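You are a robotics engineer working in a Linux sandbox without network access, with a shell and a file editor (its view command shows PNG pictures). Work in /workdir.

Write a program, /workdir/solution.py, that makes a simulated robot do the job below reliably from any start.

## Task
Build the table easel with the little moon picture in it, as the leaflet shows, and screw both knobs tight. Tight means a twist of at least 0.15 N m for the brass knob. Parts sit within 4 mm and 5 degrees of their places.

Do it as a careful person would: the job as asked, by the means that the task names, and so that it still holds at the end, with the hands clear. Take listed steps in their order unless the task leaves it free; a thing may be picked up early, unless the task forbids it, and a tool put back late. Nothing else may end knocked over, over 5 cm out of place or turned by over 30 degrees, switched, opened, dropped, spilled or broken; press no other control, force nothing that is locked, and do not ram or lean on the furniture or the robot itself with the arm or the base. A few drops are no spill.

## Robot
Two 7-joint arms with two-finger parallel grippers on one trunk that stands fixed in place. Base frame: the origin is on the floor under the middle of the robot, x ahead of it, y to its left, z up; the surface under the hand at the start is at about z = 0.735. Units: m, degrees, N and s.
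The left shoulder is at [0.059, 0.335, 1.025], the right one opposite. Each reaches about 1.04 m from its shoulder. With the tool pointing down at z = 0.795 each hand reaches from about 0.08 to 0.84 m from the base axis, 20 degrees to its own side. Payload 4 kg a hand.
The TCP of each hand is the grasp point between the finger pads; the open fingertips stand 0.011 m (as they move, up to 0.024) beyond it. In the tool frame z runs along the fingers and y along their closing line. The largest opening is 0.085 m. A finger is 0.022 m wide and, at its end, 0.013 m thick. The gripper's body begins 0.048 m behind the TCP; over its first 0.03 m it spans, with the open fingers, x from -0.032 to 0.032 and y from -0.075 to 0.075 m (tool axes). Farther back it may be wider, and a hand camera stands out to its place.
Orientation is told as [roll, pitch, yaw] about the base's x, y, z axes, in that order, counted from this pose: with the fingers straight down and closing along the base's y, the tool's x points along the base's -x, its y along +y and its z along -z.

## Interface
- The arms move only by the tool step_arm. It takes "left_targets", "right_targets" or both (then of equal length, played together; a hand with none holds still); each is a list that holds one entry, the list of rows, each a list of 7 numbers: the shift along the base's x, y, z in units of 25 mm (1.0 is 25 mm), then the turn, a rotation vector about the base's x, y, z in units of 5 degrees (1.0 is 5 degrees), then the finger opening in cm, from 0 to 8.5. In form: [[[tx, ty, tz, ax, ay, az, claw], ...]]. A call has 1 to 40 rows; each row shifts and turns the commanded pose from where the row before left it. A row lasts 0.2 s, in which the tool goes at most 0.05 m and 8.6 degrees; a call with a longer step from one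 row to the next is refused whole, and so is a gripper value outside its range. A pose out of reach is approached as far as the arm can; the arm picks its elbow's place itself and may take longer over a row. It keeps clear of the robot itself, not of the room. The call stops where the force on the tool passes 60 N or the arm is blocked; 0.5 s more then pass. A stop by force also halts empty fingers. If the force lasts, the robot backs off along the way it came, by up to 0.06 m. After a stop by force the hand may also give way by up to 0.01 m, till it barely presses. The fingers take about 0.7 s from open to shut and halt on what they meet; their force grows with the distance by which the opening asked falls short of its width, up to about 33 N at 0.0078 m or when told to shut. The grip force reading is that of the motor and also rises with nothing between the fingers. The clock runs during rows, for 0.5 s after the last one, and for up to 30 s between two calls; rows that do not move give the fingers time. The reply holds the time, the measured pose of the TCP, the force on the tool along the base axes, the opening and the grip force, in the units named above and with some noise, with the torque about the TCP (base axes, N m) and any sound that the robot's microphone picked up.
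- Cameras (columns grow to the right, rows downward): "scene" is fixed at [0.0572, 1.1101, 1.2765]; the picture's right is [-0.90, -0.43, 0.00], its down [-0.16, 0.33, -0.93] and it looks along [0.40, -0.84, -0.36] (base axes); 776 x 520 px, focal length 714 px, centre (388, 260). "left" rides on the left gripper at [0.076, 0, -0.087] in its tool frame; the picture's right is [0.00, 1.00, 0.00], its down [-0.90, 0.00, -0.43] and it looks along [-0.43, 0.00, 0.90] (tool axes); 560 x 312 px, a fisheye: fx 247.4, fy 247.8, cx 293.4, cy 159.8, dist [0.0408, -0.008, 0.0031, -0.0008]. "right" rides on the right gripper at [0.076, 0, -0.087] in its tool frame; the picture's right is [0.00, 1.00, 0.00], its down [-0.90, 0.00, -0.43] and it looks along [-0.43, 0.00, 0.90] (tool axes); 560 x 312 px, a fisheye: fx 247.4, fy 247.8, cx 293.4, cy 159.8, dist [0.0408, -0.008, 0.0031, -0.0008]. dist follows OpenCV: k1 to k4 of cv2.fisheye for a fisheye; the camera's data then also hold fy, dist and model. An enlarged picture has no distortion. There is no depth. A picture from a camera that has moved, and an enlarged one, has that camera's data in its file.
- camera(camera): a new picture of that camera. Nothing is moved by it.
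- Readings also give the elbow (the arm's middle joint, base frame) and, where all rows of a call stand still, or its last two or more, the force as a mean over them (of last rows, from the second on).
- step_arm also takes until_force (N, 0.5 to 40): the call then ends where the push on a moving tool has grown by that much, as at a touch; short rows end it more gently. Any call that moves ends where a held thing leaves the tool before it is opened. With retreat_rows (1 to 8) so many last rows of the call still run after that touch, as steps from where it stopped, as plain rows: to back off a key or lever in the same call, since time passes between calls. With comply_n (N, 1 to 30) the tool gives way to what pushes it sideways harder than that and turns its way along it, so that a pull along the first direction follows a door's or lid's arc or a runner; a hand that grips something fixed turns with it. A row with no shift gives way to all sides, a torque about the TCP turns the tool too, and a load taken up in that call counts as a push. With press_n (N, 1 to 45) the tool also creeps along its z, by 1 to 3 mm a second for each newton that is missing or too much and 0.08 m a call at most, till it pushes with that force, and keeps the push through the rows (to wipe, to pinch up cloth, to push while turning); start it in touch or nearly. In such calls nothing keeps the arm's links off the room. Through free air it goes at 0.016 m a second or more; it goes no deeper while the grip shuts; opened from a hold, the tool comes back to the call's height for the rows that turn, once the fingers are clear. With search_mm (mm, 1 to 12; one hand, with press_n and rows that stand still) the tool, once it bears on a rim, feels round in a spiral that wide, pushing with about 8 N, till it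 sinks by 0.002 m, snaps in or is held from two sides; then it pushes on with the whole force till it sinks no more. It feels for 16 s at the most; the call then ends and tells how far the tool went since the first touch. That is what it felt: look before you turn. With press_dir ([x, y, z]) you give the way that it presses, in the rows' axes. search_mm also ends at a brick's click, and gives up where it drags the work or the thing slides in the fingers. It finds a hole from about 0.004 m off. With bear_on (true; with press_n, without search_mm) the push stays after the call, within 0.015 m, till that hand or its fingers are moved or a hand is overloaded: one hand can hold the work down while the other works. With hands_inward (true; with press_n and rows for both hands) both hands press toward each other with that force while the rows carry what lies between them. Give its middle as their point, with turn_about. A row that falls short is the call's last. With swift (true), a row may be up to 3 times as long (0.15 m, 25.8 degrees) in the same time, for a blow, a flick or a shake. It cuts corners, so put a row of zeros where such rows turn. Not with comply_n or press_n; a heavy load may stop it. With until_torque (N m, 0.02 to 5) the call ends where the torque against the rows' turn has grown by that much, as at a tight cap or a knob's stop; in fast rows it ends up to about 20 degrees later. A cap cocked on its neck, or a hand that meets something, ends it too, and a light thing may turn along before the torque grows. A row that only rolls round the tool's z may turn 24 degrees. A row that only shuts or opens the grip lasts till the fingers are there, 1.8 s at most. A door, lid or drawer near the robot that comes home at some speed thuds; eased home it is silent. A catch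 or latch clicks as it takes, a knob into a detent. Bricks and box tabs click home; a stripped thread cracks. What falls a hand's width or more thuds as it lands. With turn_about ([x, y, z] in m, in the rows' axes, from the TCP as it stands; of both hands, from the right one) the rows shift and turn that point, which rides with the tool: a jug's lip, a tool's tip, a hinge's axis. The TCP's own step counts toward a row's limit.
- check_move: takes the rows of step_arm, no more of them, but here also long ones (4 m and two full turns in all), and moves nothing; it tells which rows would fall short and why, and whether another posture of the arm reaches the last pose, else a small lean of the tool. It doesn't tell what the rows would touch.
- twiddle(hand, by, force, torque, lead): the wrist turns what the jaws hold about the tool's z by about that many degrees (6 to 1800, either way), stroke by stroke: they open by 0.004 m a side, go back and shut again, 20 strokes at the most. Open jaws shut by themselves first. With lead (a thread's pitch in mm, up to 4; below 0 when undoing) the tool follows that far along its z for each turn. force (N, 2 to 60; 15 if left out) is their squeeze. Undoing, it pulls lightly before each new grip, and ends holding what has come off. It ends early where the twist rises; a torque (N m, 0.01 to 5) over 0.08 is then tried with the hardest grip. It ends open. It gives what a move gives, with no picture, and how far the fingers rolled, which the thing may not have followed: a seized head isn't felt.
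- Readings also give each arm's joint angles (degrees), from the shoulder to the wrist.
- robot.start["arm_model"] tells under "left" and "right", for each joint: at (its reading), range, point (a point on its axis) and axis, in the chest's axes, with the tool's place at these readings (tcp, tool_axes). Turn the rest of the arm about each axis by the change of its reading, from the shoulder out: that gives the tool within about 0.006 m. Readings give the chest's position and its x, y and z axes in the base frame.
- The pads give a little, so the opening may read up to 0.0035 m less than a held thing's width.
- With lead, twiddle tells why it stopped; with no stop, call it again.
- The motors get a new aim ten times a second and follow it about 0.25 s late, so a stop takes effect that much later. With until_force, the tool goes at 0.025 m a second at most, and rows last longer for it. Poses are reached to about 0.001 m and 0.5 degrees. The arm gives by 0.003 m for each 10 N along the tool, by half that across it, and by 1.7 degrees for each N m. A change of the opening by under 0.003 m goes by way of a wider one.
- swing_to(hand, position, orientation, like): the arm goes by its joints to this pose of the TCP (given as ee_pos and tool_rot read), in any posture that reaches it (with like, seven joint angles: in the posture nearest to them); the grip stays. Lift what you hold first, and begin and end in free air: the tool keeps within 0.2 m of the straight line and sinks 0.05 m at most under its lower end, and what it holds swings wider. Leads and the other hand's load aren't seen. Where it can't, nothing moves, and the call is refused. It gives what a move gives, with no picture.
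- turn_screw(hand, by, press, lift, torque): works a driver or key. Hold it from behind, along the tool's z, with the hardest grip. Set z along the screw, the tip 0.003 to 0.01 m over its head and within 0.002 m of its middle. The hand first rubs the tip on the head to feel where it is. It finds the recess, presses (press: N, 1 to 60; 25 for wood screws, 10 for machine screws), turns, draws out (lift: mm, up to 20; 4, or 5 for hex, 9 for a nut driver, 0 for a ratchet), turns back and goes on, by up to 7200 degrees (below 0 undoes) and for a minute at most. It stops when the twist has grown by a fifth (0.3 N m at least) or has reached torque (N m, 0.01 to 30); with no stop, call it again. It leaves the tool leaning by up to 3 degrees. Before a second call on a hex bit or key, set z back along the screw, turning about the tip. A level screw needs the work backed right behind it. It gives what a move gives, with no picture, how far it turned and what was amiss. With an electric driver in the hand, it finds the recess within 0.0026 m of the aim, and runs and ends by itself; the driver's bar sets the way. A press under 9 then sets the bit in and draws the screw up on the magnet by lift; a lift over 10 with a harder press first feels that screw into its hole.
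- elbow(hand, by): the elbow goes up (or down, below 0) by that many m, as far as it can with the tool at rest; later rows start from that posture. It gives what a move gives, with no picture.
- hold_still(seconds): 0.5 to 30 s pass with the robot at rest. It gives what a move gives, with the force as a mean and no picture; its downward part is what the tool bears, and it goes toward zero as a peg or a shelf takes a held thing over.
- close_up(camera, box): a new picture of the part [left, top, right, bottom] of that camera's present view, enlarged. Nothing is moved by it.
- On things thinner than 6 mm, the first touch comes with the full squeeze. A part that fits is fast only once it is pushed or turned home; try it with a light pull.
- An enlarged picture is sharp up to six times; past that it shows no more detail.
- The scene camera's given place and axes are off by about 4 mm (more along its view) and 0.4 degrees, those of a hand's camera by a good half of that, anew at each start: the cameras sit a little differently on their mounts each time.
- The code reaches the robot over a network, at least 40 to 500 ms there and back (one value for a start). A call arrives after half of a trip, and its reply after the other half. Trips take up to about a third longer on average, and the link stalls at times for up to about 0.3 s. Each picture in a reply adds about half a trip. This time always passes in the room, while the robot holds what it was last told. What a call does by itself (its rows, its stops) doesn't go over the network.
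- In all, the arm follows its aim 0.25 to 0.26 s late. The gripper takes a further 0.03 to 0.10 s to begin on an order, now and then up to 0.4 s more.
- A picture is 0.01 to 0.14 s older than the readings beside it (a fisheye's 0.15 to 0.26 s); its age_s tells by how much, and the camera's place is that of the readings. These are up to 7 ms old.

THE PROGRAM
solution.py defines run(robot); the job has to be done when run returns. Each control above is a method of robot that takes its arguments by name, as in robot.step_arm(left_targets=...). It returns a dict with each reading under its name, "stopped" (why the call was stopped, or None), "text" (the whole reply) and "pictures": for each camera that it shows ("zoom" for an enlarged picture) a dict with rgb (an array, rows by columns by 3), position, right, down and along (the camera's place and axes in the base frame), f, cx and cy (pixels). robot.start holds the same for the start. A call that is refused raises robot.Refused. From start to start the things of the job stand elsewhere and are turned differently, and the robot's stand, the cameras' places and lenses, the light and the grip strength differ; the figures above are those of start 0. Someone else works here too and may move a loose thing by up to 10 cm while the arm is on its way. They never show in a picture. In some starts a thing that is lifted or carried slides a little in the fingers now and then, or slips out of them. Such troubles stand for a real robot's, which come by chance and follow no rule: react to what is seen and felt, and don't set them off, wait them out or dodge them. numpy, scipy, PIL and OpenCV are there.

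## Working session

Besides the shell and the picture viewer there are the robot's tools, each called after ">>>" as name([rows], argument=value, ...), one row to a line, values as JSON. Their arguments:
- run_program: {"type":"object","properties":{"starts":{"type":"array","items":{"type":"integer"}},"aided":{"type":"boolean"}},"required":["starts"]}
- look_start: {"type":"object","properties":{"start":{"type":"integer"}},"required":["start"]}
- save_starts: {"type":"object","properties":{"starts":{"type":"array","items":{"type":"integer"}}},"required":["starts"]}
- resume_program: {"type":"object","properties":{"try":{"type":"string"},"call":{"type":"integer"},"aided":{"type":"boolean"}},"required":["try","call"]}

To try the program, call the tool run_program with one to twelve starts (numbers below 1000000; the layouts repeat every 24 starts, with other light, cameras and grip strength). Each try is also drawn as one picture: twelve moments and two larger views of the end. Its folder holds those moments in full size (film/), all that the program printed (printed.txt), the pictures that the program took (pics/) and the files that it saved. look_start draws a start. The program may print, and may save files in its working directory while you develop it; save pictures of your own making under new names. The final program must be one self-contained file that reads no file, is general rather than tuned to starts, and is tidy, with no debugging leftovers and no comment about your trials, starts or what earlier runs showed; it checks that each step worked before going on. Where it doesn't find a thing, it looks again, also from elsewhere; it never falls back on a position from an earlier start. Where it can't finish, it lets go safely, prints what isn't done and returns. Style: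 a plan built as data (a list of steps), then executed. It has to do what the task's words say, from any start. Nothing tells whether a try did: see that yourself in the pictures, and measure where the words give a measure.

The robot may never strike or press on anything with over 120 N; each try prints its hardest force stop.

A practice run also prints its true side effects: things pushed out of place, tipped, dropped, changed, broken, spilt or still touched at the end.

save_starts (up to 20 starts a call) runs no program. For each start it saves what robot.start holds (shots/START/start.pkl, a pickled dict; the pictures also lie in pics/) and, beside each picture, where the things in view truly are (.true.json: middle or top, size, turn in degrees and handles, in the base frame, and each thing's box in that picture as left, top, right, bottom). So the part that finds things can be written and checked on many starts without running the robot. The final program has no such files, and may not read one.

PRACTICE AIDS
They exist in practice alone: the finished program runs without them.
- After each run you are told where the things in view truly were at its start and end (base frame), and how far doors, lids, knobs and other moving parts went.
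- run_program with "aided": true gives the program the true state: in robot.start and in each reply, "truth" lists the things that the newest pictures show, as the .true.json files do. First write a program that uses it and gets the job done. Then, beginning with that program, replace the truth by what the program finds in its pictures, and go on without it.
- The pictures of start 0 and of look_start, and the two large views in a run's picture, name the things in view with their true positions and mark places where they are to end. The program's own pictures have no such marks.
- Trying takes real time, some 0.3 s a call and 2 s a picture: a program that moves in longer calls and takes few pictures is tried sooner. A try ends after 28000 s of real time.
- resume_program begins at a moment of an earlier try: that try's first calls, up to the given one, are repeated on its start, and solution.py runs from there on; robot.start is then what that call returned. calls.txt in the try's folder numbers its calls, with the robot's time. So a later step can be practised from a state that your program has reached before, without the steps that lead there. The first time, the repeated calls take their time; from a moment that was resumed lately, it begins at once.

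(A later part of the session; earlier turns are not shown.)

```bash
cd /workdir; python3 - <<'E'
f='src/30_arms.py'; s=open(f).read()
a=s.index("        forearm = rodrigues(level"); b=s.index("        hinge = unit(")
s=s[:a]+"""        at_wrist = np.arctan2(UPPER_ARM * np.sin(at_elbow), FOREARM + UPPER_ARM * np.cos(at_elbow))
        forearm = rodrigues(level * at_wrist) @ reach / length
"""+s[b:]
s=s.replace('"""The last four joint angles at a pose within reach, with the elbow at its highest."""','"""The sizes of the last four joint angles at a pose within reach, with the elbow at its highest."""')
s=s.replace("return np.array([np.degrees(at_elbow), heading(","return np.abs([np.degrees(at_elbow), heading(").replace("""                         np.degrees(np.arccos(np.clip(forearm @ tool, -1, 1))),
                         heading(""","""                       np.degrees(np.arccos(np.clip(forearm @ tool, -1, 1))),
                       heading(""")
s=s.replace("""        bends, slack = self.bends(pose), self.slack(pose)
        spare = np.minimum(bends - EASY_JOINTS[3:, 0], EASY_JOINTS[3:, 1] - bends)
        if slack < 0.004 or spare.min() < 2:
            return np.inf
""","""        slack = self.slack(pose)
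        if slack < 0.004:
            return np.inf
        spare = np.abs(self.bends(pose)[:, None] - EASY_JOINTS[3:].mean(1, keepdims=True))[:, 0]
        spare = np.ptp(EASY_JOINTS[3:], axis=1) / 2 - spare
        if spare.min() < 2:
            return np.inf
""").replace("""        spare = np.abs(self.bends(pose)[:, None] - EASY_JOINTS[3:].mean(1, keepdims=True))[:, 0]
        spare = np.ptp(EASY_JOINTS[3:], axis=1) / 2 - spare
""","""        bends = self.bends(pose)
        spare = np.minimum(bends - EASY_JOINTS[3:, 0], EASY_JOINTS[3:, 1] - bends)
""")
s=s.replace("(-140, 140), (18, 113), (-163, 163)","(-145, 145), (18, 114), (-168, 168)")
open(f,'w').write(s)

f='src/40_workplace.py'; s=open(f).read()
a=s.index("def awkwardness"); b=s.index("def rehearse(")
s=s[:a]+s[b:]
s=s.replace('''        if self.drive(arm, path) or distance(arm.pose, path[-1]) > 0.012:
            raise Trouble(f'the {arm.name} arm did not get through')
''','''        """Follow a free path, raising the elbow wherever it has sunk."""
        while path:
            droops = map(arm.droop, itertools.accumulate(path, arm.step, initial=arm.joints))
            count = next((k for k, droop in enumerate(droops) if k and droop > MOST_DROOP), None)
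            leg, path = path[:count], path[count or len(path):]
            if self.drive(arm, leg) or distance(arm.pose, leg[-1]) > 0.012:
                raise Trouble(f'the {arm.name} arm did not get through')
            if count:
                self.order('elbow', hand=arm.name, by=0.4)
''')
s=s.replace("""                if arm.slack(pose) > 0.01 and arm.side * (apply(pose, -WRIST_BACK * Z) - target)[1] > aside:
                    options.append((angle_between(pose, like) / 400 + awkwardness(arm, pose) - worth, pose))
""","""                if arm.side * (apply(pose, -WRIST_BACK * Z) - target)[1] > aside:
                    options.append((angle_between(pose, like) / 400 + arm.strain(pose) - worth, pose))
""").replace("""        clear = (pose for _, pose in sorted(options, key=lambda option: option[0])
                 if hand.at(pose).gap(obstacles) > 0.025)""","""        clear = (pose for cost, pose in sorted(options, key=lambda option: option[0])
                 if cost < np.inf and hand.at(pose).gap(obstacles) > 0.025)""")
s=s.replace("max() > 20:","max() > 30:")
open(f,'w').write(s)

f='src/50_handling.py'; s=open(f).read()
s=s.replace("    if min(map(arm.slack, poses)) > 0.004:\n        for opening","    if max(map(arm.strain, poses)) < np.inf:\n        for opening")
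s=s.replace("""                if min(map(arm.slack, puts)) > 0.004:
""","""                strain = max(map(arm.strain, puts))
                if strain < np.inf:
""").replace("+ max(awkwardness(arm, pose) for pose in picks + puts))","+ max(map(arm.strain, picks)) + strain)")
open(f,'w').write(s)
f='dev/kin.py'; s=open(f).read()
s=s.replace("""                tr=a.follow(a.joints,[g],a.limits)
                if tr is None: print('   !! falls short',n,a.joints.round(),round(a.slack(g),3))
                else: a.joints=tr[0]
""","""                a.joints=a.step(a.joints,g)
                if (a.joints<a.limits[:,0]-2).any() or (a.joints>a.limits[:,1]+2).any() or a.slack(g)<-.003: print('   !! falls short',n,a.joints.round(),round(a.slack(g),3))
""").replace("    def twiddle(","    def elbow(s,hand,by):\n        a=s.arms[hand]; a.joints=a.lifted(a.joints); s.clock+=2; s.elbows+=1; return s.reply()\n    def twiddle(").replace("s.swings=0;","s.swings=s.elbows=0;").replace("'sw%d t%d cpu%d'%(r.swings,","'sw%d el%d t%d cpu%d'%(r.swings,r.elbows,")
open(f,'w').write(s)
E
cd dev; time ./kall.sh kin.py 0 1 3 4 7 11 12 18
```

```text
0 FAIL there is no way to mount the mast <mount> bas:L10/10*(13,10,107) mas:L0/0*(-31,0,0) sw0 el0 t66 cpu3
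3 FAIL there is no way to mount the mast <mount> mas:L25/65 mas:L0/0*(-48,-8,0) sw0 el2 t92 cpu10
4 ok bas:R10/10*(-15,-12,0) mas:R0/80 mas:R0/80 led:R0/9 hol:R50/50*(-51,12,0) pic:L0/9 bar:R0/9 kno:L0/9 kno:L0/9 sw2 el6 t480 cpu20
7 FAIL there is no way to mount the mast <mount> bas:L10/10*(31,-5,178) mas:L25/65 mas:L0/0*(-34,-8,0) sw0 el3 t126 cpu5
11 ok mas:L25/65 mas:L25/65 led:R0/10 pic:L14/17 bar:R0/10 kno:L0/10 kno:L0/10 sw1 el6 t419 cpu14
12 FAIL there is no way to mount the mast <mount> bas:L10/10*(-2,-12,176) mas:L25/65 mas:L0/0*(-46,2,0) sw0 el4 t129 cpu6
18 ok mas:L25/75 mas:L0/90 led:R0/10 pic:L15/17 bar:R15/17 kno:L0/10 kno:L0/10 sw1 el2 t422 cpu15
real	2m30.028s
user	3m48.054s
sys	0m0.854s
```

```bash
cd /workdir/dev; cat > why.py <<'E'
from kin import *
import collections
def ftool(p):
    sw,tw=swing_twist(p); return '(%d,%d,%d lean%d az%d tw%d)'%(*p[:3,3]*1e3,np.degrees(np.linalg.norm(sw)),heading(p[:3,2]),tw)
def why_follow(arm,joints,path):
    for k,g in enumerate(path):
        tr=arm.follow(joints,[g])
        if tr is None: return 'row %d/%d %s j=%s'%(k,len(path),'slack' if arm.slack(g)<0 else 'joint',joints.round().astype(int))
        joints=tr[0]
def blocker(work,arm,part,grip,poses):
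    h=hand_boxes(min(OPEN,grip.width+.008))+finger_boxes(grip.width)
    things=[('room',work.room),('arm',work.other(arm).boxes())]+[(p.shape.name,p.boxes()) for p in work.parts if not p.rides(part)]
    return '+'.join(n for n,b in things if min(h.at(p).gap(b) for p in poses)<=.0004)
def explain(work,part,grips,tgts,way,rise,n=4):
      for arm in work.arms:
        ob=work.obstacles(arm,part); load=work.load(part); C=collections.Counter(); shown=0
        for gi,grip in enumerate(grips):
          for t in tgts:
            picks,puts=picking(part.pose,grip,rise),placing(t,grip,way)
            if max(map(arm.strain,picks))>99: C['pick '+('reach' if min(map(arm.slack,picks))<.004 else 'strain')]+=1; continue
            if not room_to_open(arm,grip,picks,ob): C['pick '+blocker(work,arm,part,grip,picks)]+=1; continue
            if hand_boxes(grip.width+.008).at(grip.pose).gap(load)<=0: C['self']+=1; continue
            if max(map(arm.strain,puts))>99: C['put '+('reach' if min(map(arm.slack,puts))<.004 else 'strain')]+=1; continue
            if not room_to_open(arm,grip,puts,ob): C['put '+blocker(work,arm,part,grip,puts)]+=1; continue
            C['static ok']+=1
            if shown<n:
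                shown+=1; f=route(arm,arm.pose,arm.joints,picks[0],hand_boxes(OPEN),ob+load.at(part.pose))
                if not f: print('   ',gi,'no route to pick',ftool(picks[0]),hand_boxes(OPEN).at(picks[0]).gap(ob),[why_follow(arm,arm.joints,glide(arm.pose,picks[0],lw)) for lw in(0,1)]); continue
                j=arm.follow(f[1],picks[1:]); j=j[-1] if j else f[1]
                g=route(arm,picks[-1],j,puts[0],hand_boxes(grip.width)+load.at(inverse(grip.pose)),ob)
                print('   ',gi,'pick j',j.round(),ftool(puts[0]),'carry',g and g[1].round(), '' if g else [why_follow(arm,j,glide(picks[-1],puts[0],lw)) for lw in(0,1)], g and why_follow(arm,g[1],[p for a,b in zip(puts,puts[1:]) for p in glide(a,b)]))
        print(arm.name,arm.joints.round(),dict(C))
def stop(work,fitting,part):
    print('base',work.one(BASE).pose[:2,3],heading(work.one(BASE).pose[:3,0]),part.shape.name,part.pose[:2,3])
    for place in open_places(work,fitting): explain(work,part,MOUNTING_GRIPS[part.shape],targets(fitting,work.one(BASE).pose,place),fitting.way,fitting.rise)
    raise Trouble('stop')
if __name__=='__main__':
    G['bring_nearer']=stop
    for s in map(int,sys.argv[1:]): sim(s)
E
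./kall.sh why.py 0 3 7 1
```

```text
base [0.563 0.06 ] 90.00000000000001 mast [0.519 0.195]
left [ 20.   4.  30. 102. -16.  56.  16.] {'pick reach': 12, 'put reach': 34, 'put strain': 34}
right [ -5.   5.   3. 102. -14.  56.  13.] {'pick reach': 76, 'put strain': 2, 'put reach': 2}
left [ 20.   4.  30. 102. -16.  56.  16.] {'pick reach': 12, 'put reach': 34, 'put strain': 34}
right [ -5.   5.   3. 102. -14.  56.  13.] {'pick reach': 76, 'put strain': 2, 'put reach': 2}
0 FAIL stop <mount/stop> bas:L10/10*(13,10,107) sw0 el0 t43 cpu2
base [ 0.534 -0.025] 90.0 mast [0.466 0.141]
left [  5.  -2.  14. 109. -13.  55.  13.] {'put reach': 34, 'put strain': 34, 'pick picture': 8, 'pick reach': 4}
right [-33.  -2. -23. 108. -15.  56.  16.] {'pick reach': 48, 'put strain': 16, 'put reach': 16}
3 FAIL stop <mount/stop> mas:L25/65 sw0 el2 t69 cpu6
base [0.563 0.   ] 90.0 mast [0.502 0.143]
left [  9.   4.  19. 102. -15.  56.  15.] {'pick reach': 12, 'put reach': 26, 'put strain': 26, 'pick picture': 16}
right [-15.   5.  -8. 101. -12.  55.  12.] {'pick reach': 52, 'put strain': 14, 'put reach': 14}
7 FAIL stop <mount/stop> bas:L10/10*(31,-5,178) mas:L25/65 sw0 el3 t103 cpu5
base [ 0.433 -0.039] 70.99999999999999 mast [0.381 0.154]
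    2 pick j [ 33.  39.  15. 103. -14.  40.  -8.] (376,-72,917 lean99 az-19 tw160) carry None ['row 1/13 joint j=[ 36  34  14 111 -15  28  -8]', 'row 7/45 joint j=[ 48  32  25 119 -35  19 -47]'] None
    6 pick j [ 33.  37.  14. 106. -14.  38.  -9.] (378,-73,902 lean99 az-19 tw160) carry None ['row 1/13 joint j=[ 36  33  13 114 -14  27 -10]', 'row 6/45 joint j=[ 47  32  24 119 -31  20 -43]'] None
    10 pick j [ 32.  40.  16.  99. -15.  42.  -7.] (373,-71,936 lean99 az-19 tw160) carry None ['row 2/13 joint j=[ 39  32  14 116 -17  19  -8]', 'row 8/45 joint j=[ 49  32  27 119 -39  18 -51]'] None
    18 pick j [ 34.  36.  13. 109. -13.  37. -10.] (381,-73,887 lean99 az-19 tw160) carry None ['row 1/13 joint j=[ 37  32  13 116 -14  25 -11]', 'row 6/45 joint j=[ 47  31  23 121 -31  19 -44]'] None
left [ 24. -20.  25. 120.  -1.  58.   1.] {'pick picture': 12, 'put reach': 26, 'put strain': 22, 'static ok': 4, 'pick strain': 12, 'pick room+picture': 4}
right [-11. -16.   2. 120. -14.  59.  17.] {'pick reach': 24, 'put strain': 32, 'put reach': 23, 'put room+ledge+top bar': 1}
1 FAIL stop <mount/stop> bas:R10/10*(15,-8,0) mas:R25/74 sw1 el2 t91 cpu10
```

```bash
cd /workdir; sed -i 's/ALONG_MAST, \[180\], (-25, -12, 0, 10)),/ALONG_MAST, [180], (-25, -12, 0, 10))\n    + pinches(inverse(MAST.rest), 0.014, ALONG_MAST, [0], (25, 12, 0, 40, -10)),/' src/50_handling.py; cd dev; time ./kall.sh kin.py $(seq 0 19)
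```

```text
0 FAIL there is no way to mount the mast <mount> bas:L10/10*(13,10,107) mas:L0/99 mas:L0/0*(14,-63,45) sw1 el0 t120 cpu4
2 FAIL there is no way to mount the mast <mount> bas:L10/10*(-2,2,59) mas:L10/109 mas:L25/25*(-38,10,0) sw0 el1 t121 cpu5
1 FAIL the left camera has no clear view of the ledge <mount/insert/aim> mas:L25/65 mas:L11/78 led:R0/10 sw0 el3 t156 cpu17
3 ok mas:R11/78 mas:L25/75 led:R0/10 pic:L0/10 bar:R0/10 kno:L0/10 kno:L0/10 sw4 el2 t419 cpu21
5 FAIL there is no way to move the base <place_base/shift_part>  sw0 el1 t24 cpu7
4 ok bas:R10/10*(-15,-12,0) mas:R0/80 mas:L11/78 led:R0/9 hol:R50/50*(-51,12,0) pic:L0/9 bar:R0/9 kno:L0/9 kno:L0/9 sw2 el4 t466 cpu24
6 FAIL there is no way to move the base <place_base/shift_part>  sw0 el1 t23 cpu6
/tmp/all.py:825: UserWarning: Gimbal lock detected. Setting third angle to zero since it is not possible to uniquely determine all angles.
  reply = getattr(self.robot, control)(**arguments)
7 ok bas:L10/10*(31,-5,178) mas:L25/65 mas:L11/87 led:R0/9 pic:L14/17 bar:R0/9 kno:L0/9 kno:L0/9 sw2 el5 t447 cpu24
8 ok bas:R10/10*(-17,22,18) mas:L25/55 mas:R10/90 led:R0/9 pic:L0/9 bar:R0/9 kno:L0/9 kno:L0/9 sw4 el2 t429 cpu23
9 FAIL there is no way to mount the mast <mount> bas:L10/10*(0,-7,19) mas:L0/89 mas:L0/0*(-24,-9,0) sw1 el4 t133 cpu6
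10 ok bas:L10/10*(4,1,169) mas:L10/109 mas:L11/87 led:R0/9 pic:L0/9 bar:R0/9 kno:L0/9 kno:L0/9 sw2 el3 t436 cpu23
11 ok mas:L25/65 mas:L25/65 led:R0/10 pic:L14/17 bar:R0/10 kno:L0/10 kno:L0/10 sw1 el6 t419 cpu22
12 FAIL there is no way to mount the mast <mount> bas:L10/10*(-2,-12,176) mas:L25/65 mas:L0/0*(-26,2,0) sw0 el4 t129 cpu10
13 FAIL there is no way to move the picture holder <mount/bring_nearer/shift_part> bas:R10/10*(14,-1,177) mas:L11/87 mas:L11/87 led:R0/9 sw1 el5 t219 cpu23
14 FAIL there is no way to move the picture holder <mount/bring_nearer/shift_part> bas:L10/10*(0,-6,0) mas:L0/90 mas:L0/90 led:R0/9 sw2 el5 t217 cpu15
16 ok bas:L10/10*(8,-14,96) mas:L25/65 mas:L0/99 led:R0/9 hol:R50/50*(-41,17,0) pic:L0/9 bar:R0/9 kno:L0/9 kno:L0/9 sw2 el4 t459 cpu28
15 FAIL there is no way to move the knob <mount/bring_nearer/shift_part> bas:L10/10*(0,-8,180) mas:L25/65 mas:L0/99 led:R0/0*(8,-27,0) led:R0/9 pic:L0/9 bar:R0/9 kno:L0/9 sw0 el5 t402 cpu34
17 ok mas:L11/78 mas:L11/78 led:R0/10 hol:R50/50*(-38,1,0) pic:L0/10 bar:R14/17 kno:L0/10 kno:L0/10 sw5 el8 t457 cpu24
18 ok mas:L25/75 mas:L0/90 led:R0/10 pic:L15/17 bar:R15/17 kno:L0/10 kno:L0/10 sw1 el2 t422 cpu23
19 FAIL the left camera has no clear view of the top bar <mount/insert/aim> bas:R10/10*(16,8,169) mas:L11/78 mas:L11/87 led:R0/9 pic:L14/17 bar:R0/9 sw2 el4 t287 cpu24
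real	3m28.669s
user	6m19.334s
sys	0m3.130s
```

```bash
cd /workdir; ./build.sh dev
```

```text
(no output)
```

>>> run_program(starts=[11,7], aided=true)

```text
start 11: the program ran to its end; ended at 114 s after 48 calls; force stops 0; side effects: none; picture: runs/013_start11/film.png
truly, at the start (base frame, m): easel base middle [0.549, -0.004, 0.761], turned 88.0 degrees; easel mast middle [0.573, 0.15, 0.742], turned -87.0 degrees; easel mast middle [0.603, 0.188, 0.742], turned -92.0 degrees; easel ledge middle [0.578, -0.129, 0.744], turned -4.0 degrees; easel top bar middle [0.517, -0.276, 0.744], turned -86.0 degrees; little moon picture middle [0.748, 0.28, 0.798], turned -69.0 degrees; brass knob middle [0.647, 0.237, 0.744], turned 35.0 degrees; brass knob middle [0.668, 0.096, 0.744], turned -11.0 degrees; leaflet middle [0.777, -0.15, 0.868], turned -90.0 degrees; sealed gold glitter bottle middle [0.53, 0.46, 0.793], turned -90.0 degrees
truly, at the end (base frame, m): easel base middle [0.549, -0.004, 0.761], turned 88.0 degrees; easel mast middle [0.573, 0.15, 0.742], turned -87.0 degrees; easel mast middle [0.603, 0.188, 0.742], turned -92.0 degrees; easel ledge middle [0.578, -0.129, 0.744], turned -4.0 degrees; easel top bar middle [0.517, -0.276, 0.744], turned -86.0 degrees; little moon picture middle [0.748, 0.28, 0.798], turned -69.0 degrees; brass knob middle [0.647, 0.237, 0.744], turned 35.0 degrees; brass knob middle [0.668, 0.096, 0.744], turned -11.0 degrees; sealed gold glitter bottle middle [0.53, 0.46, 0.793], turned -90.0 degrees; sealed silver metallic bottle middle [0.62, 0.47, 0.786], turned -90.0 degrees; caddy handle middle [0.62, 0.54, 0.791], turned 90.0 degrees; sealed base coat jar middle [0.54, 0.54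, 0.772], turned -90.0 degrees; wide chip brush middle [0.697, 0.501, 0.751], turned 0.0 degrees; leaflet middle [0.777, -0.15, 0.868], turned -90.0 degrees; picture holder middle [0.748, 0.28, 0.75], turned -69.0 degrees; round mirror bezel middle [0.37, -0.585, 0.742], turned 90.0 degrees
find the table
find the parts
set the base within reach
 in run
    try: _run(log)
         ~~~~^^^^^
  File "solution.py", line 1524, in run
    step.action(work, *step.arguments)
    ~~~~~~~~~~~^^^^^^^^^^^^^^^^^^^^^^^
  File "solution.py", line 1608, in action
    try: return step.action(work, *a)
                ~~~~~~~~~~~^^^^^^^^^^
  File "solution.py", line 1355, in place_base
    shift_part(work, base, (site for site in free_sites(work, base, turns) if workable(work, site)))
    ~~~~~~~~~~^^^^^^^^^^^^^^^^^^^^^^^^^^^^^^^^^^^^^^^^^^^^^^^^^^^^^^^^^^^^^^^^^^^^^^^^^^^^^^^^^^^^^^
  File "solution.py", line 1203, in shift_part
    raise Trouble(f'there is no way to move the {part.shape.name}')
<run_path>.Trouble: there is no way to move the base

start 7: the program ran to its end; ended at 363 s after 182 calls; force stops 0; side effects: easel mast0 is still touched; picture: runs/013_start7/film.png
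truly, at the start (base frame, m): easel base middle [0.548, 0.005, 0.761], turned -92.0 degrees; easel mast middle [0.592, 0.149, 0.742], turned -86.0 degrees; easel mast middle [0.563, 0.186, 0.742], turned -91.0 degrees; easel ledge middle [0.566, -0.14, 0.744], turned 8.0 degrees; easel top bar middle [0.587, -0.325, 0.744], turned 135.0 degrees; little moon picture middle [0.745, 0.211, 0.798], turned -92.0 degrees; brass knob middle [0.502, 0.321, 0.744], turned -169.0 degrees; brass knob middle [0.757, 0.36, 0.744], turned 17.0 degrees; sealed gold glitter bottle middle [0.53, 0.46, 0.793], turned -90.0 degrees; picture holder middle [0.745, 0.211, 0.75], turned -92.0 degrees; sealed silver metallic bottle middle [0.62, 0.47, 0.786], turned -90.0 degrees; leaflet middle [0.777, -0.15, 0.868], turned -90.0 degrees; caddy handle middle [0.62, 0.54, 0.791], turned 90.0 degrees; sealed base coat jar middle [0.54, 0.54, 0.772], turned -90.0 degrees; wide chip brush middle [0.697, 0.501, 0.751], turned 0.0 degrees
truly, at the end (base frame, m): easel base middle [0.545, -0.002, 0.761], turned 90.0 degrees; easel mast middle [0.545, 0.047, 0.876], turned -179.0 degrees; easel mast middle [0.551, -0.052, 0.839], turned -180.0 degrees; easel ledge middle [0.566, -0.14, 0.744], turned 8.0 degrees; easel top bar middle [0.587, -0.325, 0.744], turned 135.0 degrees; little moon picture middle [0.745, 0.211, 0.798], turned -92.0 degrees; brass knob middle [0.502, 0.321, 0.744], turned -169.0 degrees; brass knob middle [0.757, 0.36, 0.744], turned 17.0 degrees; picture holder middle [0.745, 0.211, 0.75], turned -92.0 degrees; leaflet middle [0.777, -0.15, 0.868], turned -90.0 degrees; sealed gold glitter bottle middle [0.53, 0.46, 0.793], turned -90.0 degrees; sealed silver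 metallic bottle middle [0.62, 0.47, 0.786], turned -90.0 degrees
truly, parts that move: left window handle turns from 0 (shut) to 90 (open) degrees: 0 at the start, 0 to 0 on the way, 0 at the end
find the table
find the parts
set the base within reach
put in the first mast
put in the second mast
ine 1626, in run
    try: _run(log)
         ~~~~^^^^^
  File "solution.py", line 1524, in run
    step.action(work, *step.arguments)
    ~~~~~~~~~~~^^^^^^^^^^^^^^^^^^^^^^^
  File "solution.py", line 1608, in action
    try: return step.action(work, *a)
                ~~~~~~~~~~~^^^^^^^^^^
  File "solution.py", line 1493, in mount
    insert(work, fitting, part, *found)
    ~~~~~~^^^^^^^^^^^^^^^^^^^^^^^^^^^^^
  File "solution.py", line 1437, in insert
    fitting.fasten(work, move, tool_at, fitting.entry)
    ~~~~~~~~~~~~~~^^^^^^^^^^^^^^^^^^^^^^^^^^^^^^^^^^^^
  File "solution.py", line 1451, in push_home
    raise Trouble('the part did not go in')
<run_path>.Trouble: the part did not go in
```

```bash
cd /workdir; sed -i 's/if not l.startswith((.left_., .right_., .clock., .chest., .truth.))/if not l.startswith(("left", "right", "clock", "chest", "truth"))/' dev/tail.py; cat > dev/tr.sh <<'E'
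#!/bin/bash
# tr.sh run from to : compact trace
awk -v a=$2 -v b=$3 '/^[0-9]/{n=$1} n>=a&&n<=b' /workdir/runs/$1/trace.txt | grep -v close_up | sed -E "s/\[\"(left|right) joints allow[^\"]*\"(\]|, )//; s/step_arm +//; s/travel\/drive/tr/; s/\/drive>/>/; s/<.*\/([a-z_]+\/[a-z_]+)>/<\1>/; s/, / /g; s/'//g" | cut -c1-${4:-200}
E
chmod +x dev/tr.sh; dev/tr.sh 013_start7 38 182 | grep -v "aim/tr\|go/tr"
```

```text
   refit picture holder True (745.0 210.2 735.0 | -0.0 0.0 -91.8) moved (-0.1 0.1 0.0 | 0.0 -0.0 -0.1) [np.float64(0.63) np.float64(0.62) np.float64(0.75) 0.0]
      base (531.6 5.2 735.1 | -0.0 0.0 -92.2)  
      picture (744.8 210.1 743.0 | -0.0 0.0 -91.7)  
      picture holder (745.0 210.2 735.0 | -0.0 0.0 -91.8)  
      ledge (564.2 -133.2 735.0 | -0.0 0.0 7.5)  
      top bar (581.0 -330.5 735.0 | 0.0 0.0 135.3)  
      mast (500.9 142.3 742.0 | -62.3 90.0 -58.6)  
      mast (472.5 187.1 742.0 | -175.8 90.0 -177.0)  
      knob (501.0 320.3 735.0 | 0.0 -0.0 119.7)  
      knob (756.3 359.0 735.0 | -0.0 0.0 2.0)  
== 2 set the base within reach call 46 cpu38
   refit base True (531.6 5.0 735.1 | -0.0 -0.0 -92.2) moved (0.2 0.0 0.0 | 0.0 -0.0 -0.0) [np.float64(0.86)]
   refit base True (531.8 4.7 735.0 | -0.0 -0.0 -92.1) moved (0.3 0.2 -0.0 | -0.0 -0.0 0.1) [np.float64(0.91)]
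53 t139.1 L n1 p[541.7 4.2 839.3] r[-9.9 -0.2 -92.0] F[0.1 -0.2 0.4] T[0.0 0.01 -0.04] w52.6   <pick_up/set_claw>
54 t140.6 L n3 p[536.7 4.6 818.2] r[-10.2 0.2 -92.0] F[0.4 0.0 -0.3] T[0.03 0.0 -0.02] w52.6   <pick_up/settle>
55 t141.9 L n2 p[536.8 4.6 816.7] r[-9.9 -0.1 -92.4] F[-0.2 0.1 0.4] T[-0.03 0.02 0.0] w52.6   <pick_up/settle>
56 t143.1 L n2 p[538.2 4.8 816.5] r[-10.0 0.0 -92.4] F[0.1 -0.6 -0.9] T[0.02 0.0 0.03] w52.6   <pick_up/settle>
57 t144.3 L n2 p[538.1 4.9 816.8] r[-9.9 -0.1 -91.9] F[1.0 -0.7 -0.7] T[-0.02 0.0 0.0] w52.6   <pick_up/settle>
58 t145.6 L n2 p[537.1 4.2 816.7] r[-9.9 -0.1 -91.9] F[-0.3 0.9 -0.5] T[-0.01 0.0 0.02] w52.6   <pick_up/settle>
59 t148.0 {until_force: 6}  L n8 p[530.7 4.5 781.4] r[-10.2 0.2 -92.2] F[0.0 -0.1 0.3] T[0.0 0.05 -0.02] w52.6   <pick_up/feel>
60 t149.2 L n2 p[531.9 4.7 783.0] r[-10.1 0.1 -92.2] F[0.1 -0.4 -0.3] T[-0.02 0.01 -0.01] w52.6   <pick_up/settle>
61 t150.6 L n2 p[531.2 5.0 782.4] r[-9.8 -0.2 -92.2] F[0.7 0.5 0.5] T[0.04 0.03 0.02] w52.6   <pick_up/settle>
62 t151.9 L n2 p[531.3 4.9 782.2] r[-10.1 0.2 -92.2] F[-0.5 -0.4 -0.5] T[-0.01 -0.04 0.01] w52.6   <pick_up/settle>
63 t153.1 L n2 p[531.3 4.9 782.4] r[-10.1 0.2 -92.2] F[0.2 0.5 0.2] T[-0.03 0.01 0.0] w52.6   <pick_up/settle>
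64 t154.3 L n2 p[530.5 4.5 781.6] r[-9.8 -0.2 -92.2] F[0.1 -1.0 0.9] T[-0.02 0.0 0.01] w52.6   <pick_up/settle>
65 t155.8 L n1 p[530.4 4.5 781.6] r[-9.8 -0.2 -92.2] F[0.5 -1.7 0.0] T[0.06 -0.07 -0.03] w34.1   <pick_up/set_claw>
66 t157.2 L n3 p[530.3 3.9 815.4] r[-9.8 -0.2 -92.2] F[-1.1 -1.0 -1.6] T[-0.02 -0.02 0.0] w34.1   <shift_part/pick_up>
68 t165.2 {until_force: 3}  L n7 p[562.3 -0.5 786.1] r[-10.0 -0.1 90.1] F[0.4 -0.3 -1.0] T[-0.02 0.02 0.0] w34.1   <set_down/feel>
69 t167.8 {until_force: 2}  L n7 p[562.4 0.1 781.8] r[-9.9 -0.1 90.1] F[-1.1 0.0 3.1] T[0.36 -0.15 0.14] w34.1 STOP[stopped in row 7 (left hand): the force on the tool changed by as much as was asked;
70 t169.1 L n1 p[562.5 0.1 781.8] r[-9.9 -0.1 90.1] F[0.5 0.5 0.6] T[0.02 -0.03 -0.02] w52.4   <release/set_claw>
71 t171.2 L n6 p[551.0 -1.1 841.9] r[-10.1 0.1 90.1] F[0.6 -0.1 0.0] T[0.01 -0.03 -0.02] w52.4   <set_down/release>
73 t176.3 L n1 p[496.8 332.1 1068.6] r[8.7 19.9 -177.7] F[-0.2 1.4 -0.1] T[0.0 0.02 0.01] w85.1   <park/set_claw>
      base (561.9 0.2 734.8 | 0.1 -0.1 90.1)  
      picture (744.8 210.1 743.0 | -0.0 0.0 -91.7)  
      picture holder (745.0 210.2 735.0 | -0.0 0.0 -91.8)  
      ledge (564.2 -133.2 735.0 | -0.0 0.0 7.5)  
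      top bar (581.0 -330.5 735.0 | 0.0 0.0 135.3)  
      mast (500.9 142.3 742.0 | -62.3 90.0 -58.6)  
      mast (472.5 187.1 742.0 | -175.8 90.0 -177.0)  
      knob (501.0 320.3 735.0 | 0.0 -0.0 119.7)  
      knob (756.3 359.0 735.0 | -0.0 0.0 2.0)  
== 3 put in the first mast call 75 cpu41
   refit mast True (472.5 187.2 742.0 | -70.9 90.0 -72.1) moved (0.0 0.1 -0.0 | -0.0 -0.0 -0.0) [np.float64(0.69)]
   refit mast True (472.5 187.5 742.0 | -173.2 90.0 -174.5) moved (-0.0 0.3 0.0 | 0.1 0.0 -0.0) [np.float64(0.8)]
82 t186.7 L n1 p[601.6 183.3 817.8] r[0.1 -25.0 179.1] F[0.7 0.3 -0.2] T[-0.01 -0.02 0.02] w31.8   <pick_up/set_claw>
83 t188.1 L n3 p[590.4 185.5 794.4] r[0.1 -25.1 178.5] F[0.0 0.5 0.3] T[-0.01 -0.03 0.0] w31.8   <pick_up/settle>
84 t189.4 L n2 p[590.0 184.8 794.8] r[0.1 -25.0 178.5] F[-0.3 0.1 0.1] T[0.02 0.0 0.02] w31.8   <pick_up/settle>
85 t190.6 L n2 p[590.0 184.9 794.9] r[-0.3 -24.7 179.2] F[-0.4 -0.3 -0.1] T[-0.02 -0.02 0.03] w31.8   <pick_up/settle>
86 t191.9 L n2 p[590.8 185.6 794.7] r[0.1 -25.1 179.0] F[-0.5 -0.2 -0.2] T[0.02 0.01 0.03] w31.8   <pick_up/settle>
87 t193.2 L n2 p[590.1 184.5 795.1] r[0.1 -25.0 178.5] F[0.2 0.0 -0.1] T[-0.01 -0.01 0.03] w31.8   <pick_up/settle>
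88 t195.4 {until_force: 6}  L n7 p[574.8 184.7 763.7] r[0.1 -25.1 178.5] F[-0.6 -0.5 -0.2] T[0.02 0.01 -0.03] w31.8   <pick_up/feel>
89 t196.6 L n2 p[576.3 185.0 764.0] r[0.1 -25.1 178.5] F[0.6 0.7 -1.6] T[-0.04 -0.03 0.01] w31.8   <pick_up/settle>
90 t197.9 L n2 p[575.8 185.2 762.5] r[-0.3 -24.7 179.2] F[0.7 0.0 0.2] T[0.0 -0.02 0.0] w31.8   <pick_up/settle>
91 t199.2 L n2 p[575.1 186.0 763.5] r[0.1 -25.0 179.0] F[0.4 -0.4 0.4] T[-0.03 -0.02 0.0] w31.8   <pick_up/settle>
92 t200.4 L n2 p[575.3 184.7 762.6] r[-0.3 -25.4 178.7] F[0.6 0.1 -0.5] T[0.01 -0.03 -0.02] w31.8   <pick_up/settle>
93 t201.7 L n2 p[575.2 184.7 763.9] r[0.1 -25.0 178.5] F[0.3 0.1 0.1] T[-0.03 0.0 0.02] w31.8   <pick_up/settle>
94 t203.1 L n1 p[575.3 184.7 764.0] r[0.1 -25.1 178.5] F[0.6 0.0 -0.6] T[0.02 0.0 0.02] w14.0   <pick_up/set_claw>
95 t204.8 L n4 p[576.6 184.9 804.3] r[0.1 -25.0 178.5] F[0.8 0.5 0.0] T[-0.01 -0.02 0.02] w14.0   <mount/pick_up>
101 t217.8 L n3 p[542.5 -27.8 898.0] r[-22.0 63.3 70.4] F[0.7 -0.4 -0.6] T[0.0 -0.02 -0.01] w14.0   <insert/settle>
102 t219.1 L n2 p[541.5 -28.8 898.1] r[-22.0 63.3 70.4] F[0.2 -0.4 -0.5] T[0.04 -0.01 0.0] w14.0   <insert/settle>
103 t220.4 L n2 p[542.3 -29.5 898.6] r[-23.5 63.0 69.0] F[-0.7 0.0 0.6] T[0.03 -0.03 0.0] w14.0   <insert/settle>
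104 t221.7 L n2 p[542.6 -27.9 898.8] r[-21.9 63.3 70.0] F[-0.8 -1.0 0.8] T[0.02 0.01 0.0] w14.0   <insert/settle>
105 t223.0 L n2 p[541.5 -28.9 898.6] r[-22.5 62.8 70.0] F[0.7 0.6 -0.8] T[0.02 0.02 0.0] w14.0   <insert/settle>
   refit base True (561.3 -2.0 734.7 | 0.1 -0.1 89.9) moved (-2.2 0.6 -0.0 | -0.0 -0.0 -0.2) [np.float64(0.69) np.float64(0.03) np.float64(0.62)]
   refit mast True (558.9 -50.5 797.2 | 9.7 0.6 -90.7) moved (1.0 -0.5 0.6 | -0.3 0.0 -0.9) [np.float64(0.85) np.float64(0.74) np.float64(0.74)]
111 t236.9 L n2 p[541.1 -30.4 898.3] r[-23.3 63.1 69.7] F[0.4 0.0 0.1] T[-0.02 0.03 -0.02] w14.0   <insert/settle>
112 t238.2 L n2 p[541.4 -29.0 897.3] r[-22.8 63.5 70.2] F[0.1 1.0 -0.8] T[0.07 0.0 -0.02] w14.0   <insert/settle>
113 t239.5 L n2 p[541.0 -30.5 898.5] r[-23.3 63.0 69.7] F[-0.2 -0.6 -0.5] T[0.01 0.0 -0.01] w14.0   <insert/settle>
114 t240.7 L n2 p[542.0 -29.9 898.4] r[-23.3 63.0 69.7] F[-0.4 -0.5 -0.3] T[0.03 0.0 0.01] w14.0   <insert/settle>
115 t242.0 L n2 p[540.3 -29.9 898.1] r[-22.8 63.5 70.2] F[-0.6 0.1 0.2] T[-0.02 -0.02 0.0] w14.0   <insert/settle>
116 t243.4 {until_force: 4}  L n3 p[542.1 -29.5 887.8] r[-23.2 63.1 69.9] F[0.3 0.9 -0.6] T[0.02 0.0 0.02] w14.0   <insert/feel>
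117 t244.6 L n2 p[544.1 -30.0 887.8] r[-23.2 63.0 69.8] F[0.4 1.1 0.3] T[0.01 0.02 -0.02] w14.0   <insert/settle>
118 t245.9 L n2 p[542.7 -29.9 888.5] r[-22.6 63.5 70.3] F[0.4 0.3 0.2] T[0.05 0.0 0.0] w14.0   <insert/settle>
119 t247.2 L n2 p[542.7 -29.5 887.9] r[-23.2 63.0 69.9] F[0.0 0.2 -0.6] T[0.01 -0.02 0.0] w14.0   <insert/settle>
120 t248.5 L n2 p[542.8 -29.5 887.8] r[-23.2 63.0 69.9] F[0.1 0.6 -0.1] T[0.03 -0.01 -0.02] w14.0   <insert/settle>
121 t249.7 L n2 p[542.9 -30.4 887.9] r[-23.6 63.7 69.5] F[-0.2 0.9 0.4] T[-0.01 -0.01 -0.01] w14.0   <insert/settle>
122 t252.4 {until_force: 4}  L n9 p[544.9 -29.6 878.5] r[-22.7 63.4 70.2] F[0.3 -0.1 -0.4] T[0.02 -0.01 0.0] w14.0   <push_home/feel>
123 t254.6 {until_force: 10 comply_n: 4}  L n7 p[548.4 -30.1 855.2] r[-23.2 62.9 69.9] F[0.6 -0.3 0.1] T[-0.03 -0.05 -0.01] w14.0   <push_home/feel>
124 t257.5 {press_n: 12 press_dir: [0.172 0.001 -0.985]}  L n10 p[549.6 -30.4 851.1] r[-23.8 63.3 69.0] F[-3.3 3.4 11.6] T[-0.05 0.11 -0.05] w14.0   <insert/push_home>
125 t259.2 L n1 p[549.7 -30.2 851.2] r[-23.7 63.4 69.1] F[-0.7 0.1 0.3] T[-0.02 0.0 -0.03] w31.9   <release/set_claw>
126 t261.1 L n5 p[544.9 25.0 869.2] r[-23.3 62.7 69.6] F[0.0 -0.4 0.0] T[-0.02 -0.02 -0.01] w31.9   <insert/release>
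   refit mast True (567.5 -52.7 747.4 | 9.8 -0.5 -89.0) moved (0.6 -0.2 -2.3 | -0.1 -0.4 1.2) [np.float64(0.83)]
129 t271.4 swing_to {hand: right position: [0.497 -0.331 1.069] orientation: [-8.991 19.821 177.562] like: [-2.4 4.5 6.1 101.9 -13.9 55.7 13.3]}  R n0 p[496.8 -331.1 1069.1] r[-9.0 19.9 177.6] F[-1.0 
      base (561.3 -2.0 734.7 | 0.1 -0.1 89.9)  
      picture (744.8 210.1 743.0 | -0.0 0.0 -91.7)  
      picture holder (745.0 210.2 735.0 | -0.0 0.0 -91.8)  
      ledge (564.2 -133.2 735.0 | -0.0 0.0 7.5)  
      top bar (581.0 -330.5 735.0 | 0.0 0.0 135.3)  
      mast (500.9 142.3 742.0 | -62.3 90.0 -58.6)  
      mast (567.5 -52.7 747.4 | 9.8 -0.5 -89.0) placed 
      knob (501.0 320.3 735.0 | 0.0 -0.0 119.7)  
      knob (756.3 359.0 735.0 | -0.0 0.0 2.0)  
== 4 put in the second mast call 129 cpu45
131 t277.1 L n1 p[497.9 331.5 1067.9] r[9.0 19.9 -177.2] F[0.0 0.5 0.5] T[0.01 -0.03 0.01] w84.8   <park/set_claw>
132 t279.7 swing_to {hand: left position: [0.497 0.331 1.069] orientation: [8.991 19.821 -177.562] like: [-11.7 4.6 -4.3 101.8 -12.3 55.3 12.2]}  L n0 p[497.6 331.1 1068.9] r[9.0 19.8 -177.7] F[-0.9 0
   refit mast True (501.7 142.4 742.0 | -118.8 90.0 -115.1) moved (0.0 0.1 0.8 | -0.0 0.0 -0.0) [np.float64(0.96)]
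   refit mast True (501.6 142.2 742.0 | -136.1 90.0 -132.4) moved (0.0 -0.2 -0.1 | -0.0 0.0 -0.0) [np.float64(0.89)]
141 t295.2 L n1 p[614.8 151.4 822.4] r[-0.1 12.0 3.7] F[0.2 0.0 0.5] T[0.0 0.01 -0.03] w32.3   <pick_up/set_claw>
142 t296.7 L n3 p[609.3 148.4 796.9] r[-0.1 12.0 3.7] F[-0.1 0.6 -0.5] T[-0.01 0.03 -0.01] w32.3   <pick_up/settle>
143 t298.0 L n2 p[611.0 150.1 796.2] r[-0.1 12.0 3.7] F[-0.1 0.6 1.1] T[-0.01 -0.01 0.01] w32.3   <pick_up/settle>
144 t299.2 L n2 p[609.5 148.4 797.4] r[-0.1 12.0 3.7] F[0.3 0.2 0.4] T[-0.02 -0.02 -0.02] w32.3   <pick_up/settle>
145 t300.5 L n2 p[610.2 149.6 797.0] r[0.4 11.9 3.8] F[0.3 -0.1 -0.6] T[-0.03 -0.05 0.06] w32.3   <pick_up/settle>
146 t301.8 L n2 p[610.4 148.6 796.4] r[0.1 12.2 3.8] F[0.4 0.0 -0.9] T[0.02 -0.01 0.02] w32.3   <pick_up/settle>
147 t304.0 {until_force: 6}  L n7 p[602.4 148.7 762.8] r[-0.3 12.0 3.7] F[0.4 0.8 0.0] T[0.01 0.0 -0.02] w32.3   <pick_up/feel>
148 t305.2 L n2 p[603.0 149.3 762.7] r[0.0 11.6 3.7] F[0.1 0.5 0.3] T[-0.04 0.01 -0.03] w32.3   <pick_up/settle>
149 t306.4 L n2 p[602.4 148.3 762.8] r[0.1 12.3 3.7] F[-0.2 0.1 0.3] T[-0.04 0.0 -0.02] w32.3   <pick_up/settle>
150 t307.7 L n2 p[602.4 148.4 762.8] r[0.1 12.3 3.7] F[0.2 0.8 -0.2] T[-0.02 0.02 0.01] w32.3   <pick_up/settle>
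151 t308.9 L n2 p[603.2 149.1 762.5] r[0.0 11.6 3.7] F[-0.3 -0.6 -0.3] T[0.01 -0.04 0.0] w32.3   <pick_up/settle>
152 t310.1 L n2 p[602.8 148.6 763.1] r[-0.3 12.0 4.2] F[-0.2 0.3 -0.3] T[0.0 -0.01 0.0] w32.3   <pick_up/settle>
153 t311.6 L n1 p[602.8 148.6 763.0] r[-0.3 12.0 4.1] F[-0.1 -0.8 -0.3] T[-0.03 0.02 -0.01] w14.2   <pick_up/set_claw>
154 t313.2 L n4 p[602.6 149.0 802.4] r[-0.1 12.1 4.2] F[0.4 0.6 -0.7] T[-0.06 0.02 0.02] w14.2   <mount/pick_up>
156 t322.8 L n3 p[541.6 68.3 897.0] r[38.0 -74.3 -127.0] F[0.0 0.2 -0.8] T[-0.02 -0.01 -0.01] w14.2   <insert/settle>
157 t324.0 L n2 p[541.8 68.4 896.8] r[39.8 -74.4 -128.7] F[0.3 0.0 0.0] T[-0.03 -0.02 -0.02] w14.2   <insert/settle>
158 t325.3 L n2 p[542.1 68.7 896.8] r[39.9 -74.3 -129.2] F[0.5 0.5 -0.6] T[0.0 -0.01 0.02] w14.2   <insert/settle>
159 t326.6 L n2 p[542.1 68.6 896.8] r[39.9 -74.3 -129.2] F[-0.2 -0.8 0.4] T[0.01 -0.02 0.01] w14.2   <insert/settle>
160 t327.9 L n2 p[541.3 68.0 896.9] r[39.8 -74.3 -128.7] F[0.3 0.5 -1.1] T[-0.01 0.01 0.02] w14.2   <insert/settle>
   refit base True (561.1 -2.3 734.7 | 0.1 -0.1 90.2) moved (-0.3 0.2 -0.0 | -0.0 0.0 0.3) [np.float64(0.74) np.float64(0.34) np.float64(0.68)]
   refit mast True (567.6 -52.9 748.8 | 10.9 -0.5 -89.1) moved (-0.0 0.3 1.4 | 1.1 0.0 -0.4) [np.float64(0.76) 0.0 np.float64(0.72)]
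   refit mast True (559.1 46.9 798.3 | 10.3 0.3 -90.8) moved (0.8 0.4 1.4 | 0.3 -0.1 -0.9) [np.float64(0.79) np.float64(0.69) np.float64(0.56)]
166 t341.1 L n2 p[542.0 68.7 895.6] r[39.4 -74.8 -127.3] F[0.7 0.3 0.0] T[-0.05 0.03 0.01] w14.2   <insert/settle>
167 t342.4 L n2 p[541.3 69.5 895.8] r[39.5 -74.8 -127.4] F[-0.2 -0.6 -1.1] T[0.04 0.01 0.01] w14.2   <insert/settle>
168 t343.6 L n2 p[541.1 68.0 895.7] r[39.5 -74.8 -127.3] F[0.3 -0.3 -0.5] T[0.03 0.01 -0.04] w14.2   <insert/settle>
169 t344.9 L n2 p[542.1 68.6 896.0] r[37.7 -74.7 -125.6] F[0.7 0.4 0.8] T[-0.01 0.01 0.01] w14.2   <insert/settle>
170 t346.2 L n2 p[540.5 68.7 895.3] r[39.7 -74.3 -127.6] F[-0.1 -0.3 -0.1] T[0.02 0.0 -0.01] w14.2   <insert/settle>
171 t347.4 {until_force: 4}  L n2 p[542.5 68.9 886.2] r[39.4 -74.8 -127.3] F[0.0 0.2 0.0] T[0.03 0.0 0.01] w14.2   <insert/feel>
172 t348.7 L n2 p[542.5 68.9 886.3] r[39.4 -74.7 -127.3] F[-0.6 -0.4 0.0] T[-0.04 0.0 -0.03] w14.2   <insert/settle>
173 t350.1 L n2 p[543.4 68.1 885.1] r[37.4 -74.7 -125.9] F[0.9 0.1 0.4] T[0.03 0.03 -0.01] w14.2   <insert/settle>
174 t351.3 L n2 p[542.3 69.0 886.1] r[39.3 -74.7 -127.2] F[-0.1 0.4 0.1] T[-0.01 0.0 -0.01] w14.2   <insert/settle>
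175 t352.6 L n2 p[543.7 68.8 884.8] r[39.2 -74.8 -127.1] F[0.6 0.4 0.0] T[0.02 0.03 -0.01] w14.2   <insert/settle>
176 t353.8 L n2 p[543.8 69.0 886.2] r[39.6 -74.2 -127.4] F[0.4 -0.6 -0.2] T[-0.01 0.03 0.01] w14.2   <insert/settle>
177 t356.5 {until_force: 4}  L n10 p[544.4 68.8 881.4] r[38.9 -74.6 -126.8] F[0.1 0.1 -0.8] T[0.0 0.01 -0.02] w14.2 STOP[stopped in row 9 (left hand): the force on the tool changed by as much as was a
178 t357.7 L n2 p[542.8 68.6 887.2] r[39.3 -74.5 -127.2] F[-0.8 -1.1 -1.9] T[0.0 -0.01 0.01] w14.2   <push_home/settle>
179 t359.0 L n2 p[542.4 68.3 886.8] r[38.8 -75.1 -126.7] F[0.3 -0.4 -0.2] T[0.0 0.04 0.0] w14.2   <push_home/settle>
180 t360.4 L n2 p[543.3 69.1 887.1] r[39.2 -74.5 -127.1] F[-0.7 1.1 -0.8] T[-0.04 0.0 0.0] w14.2   <push_home/settle>
181 t361.6 L n2 p[542.7 68.3 887.0] r[39.1 -74.5 -127.0] F[0.3 0.4 -1.1] T[0.01 -0.01 0.01] w14.2   <push_home/settle>
182 t362.9 L n2 p[542.7 68.4 887.0] r[39.2 -74.5 -127.1] F[-0.3 -0.5 -0.1] T[0.0 -0.02 0.0] w14.2   <push_home/settle>
!! TROUBLE the part did not go in mount/insert/push_home
      base (561.1 -2.3 734.7 | 0.1 -0.1 90.2)  
      picture (744.8 210.1 743.0 | -0.0 0.0 -91.7)  
      picture holder (745.0 210.2 735.0 | -0.0 0.0 -91.8)  
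      ledge (564.2 -133.2 735.0 | -0.0 0.0 7.5)  
      top bar (581.0 -330.5 735.0 | 0.0 0.0 135.3)  
      mast (560.4 47.5 788.5 | 10.0 0.2 -89.8)  
      mast (567.6 -52.9 748.8 | 10.9 -0.5 -89.1) placed 
      knob (501.0 320.3 735.0 | 0.0 -0.0 119.7)  
      knob (756.3 359.0 735.0 | -0.0 0.0 2.0)  
END t 362.9 calls 182 cpu 50.615455518
```

View /workdir/runs/013_start7/film.png

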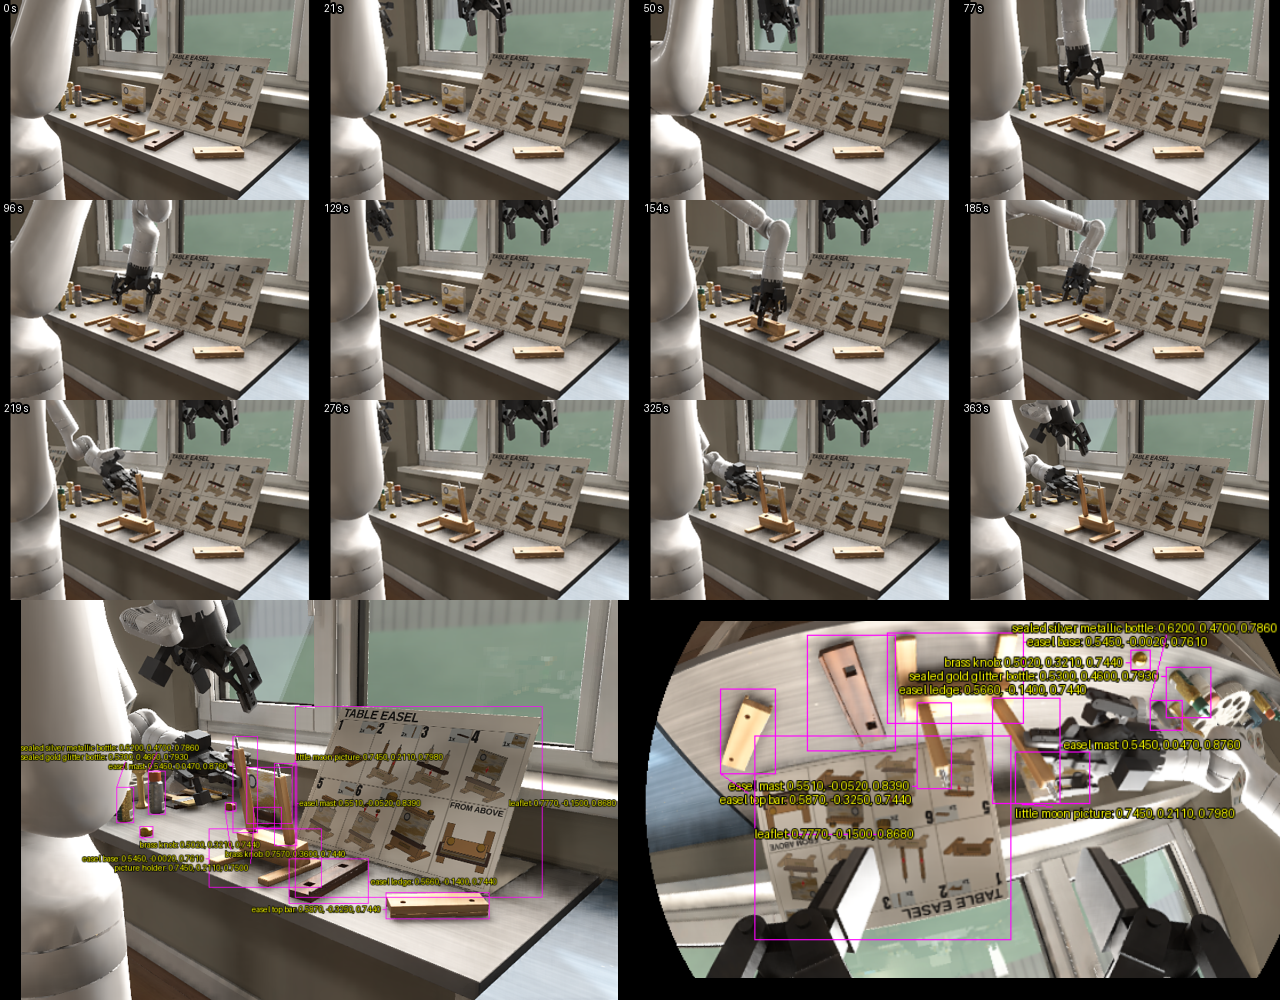

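```bash
cd /workdir; cat src/*.py > solution.py; cat >> solution.py <<'E'

def run(robot):
    np.set_printoptions(suppress=True, linewidth=200, precision=2)
    work = Workplace(robot); arm = work.arms[0]
    g = shift(.55, .15, .95) @ spin(Z, 120) @ DOWN
    work.drive(arm, glide(arm.pose, g))
    cmd = np.zeros(3); f = open('log.txt', 'w')
    def go(d, n=1, tag=''):
        nonlocal cmd
        cmd = cmd + d
        work.order('step_arm', left_targets=[[[*(np.array(d) / 25 / n), 0, 0, 0, 8.5]] * n + [[0] * 6 + [8.5]]])
        print(tag, cmd, 'err', (arm.pose[:3, 3] - g[:3, 3]) * 1e3 - cmd, np.degrees(rotation_vector(arm.pose @ inverse(g))), arm.joints, file=f)
    for k in range(3): go([0, 0, 0], tag='still')
    work.order('hold_still', seconds=3); go([0, 0, 0], tag='held')
    for k in range(10): go([.2, 0, 0], tag='x')
    for k in range(6): go([-.2, 0, 0], tag='-x')
    for k in range(8): go([0, 0, -1], tag='-z')
    for k in range(4): go([0, 0, -8], 4, tag='-Z')
    for k in range(4): go([0, 0, 10], 4, tag='+Z'); go([0, 0, -10], 4, tag='-Z')
    for k in range(6): go([0, .3, 0], tag='y')
E
```

```text
(no output)
```

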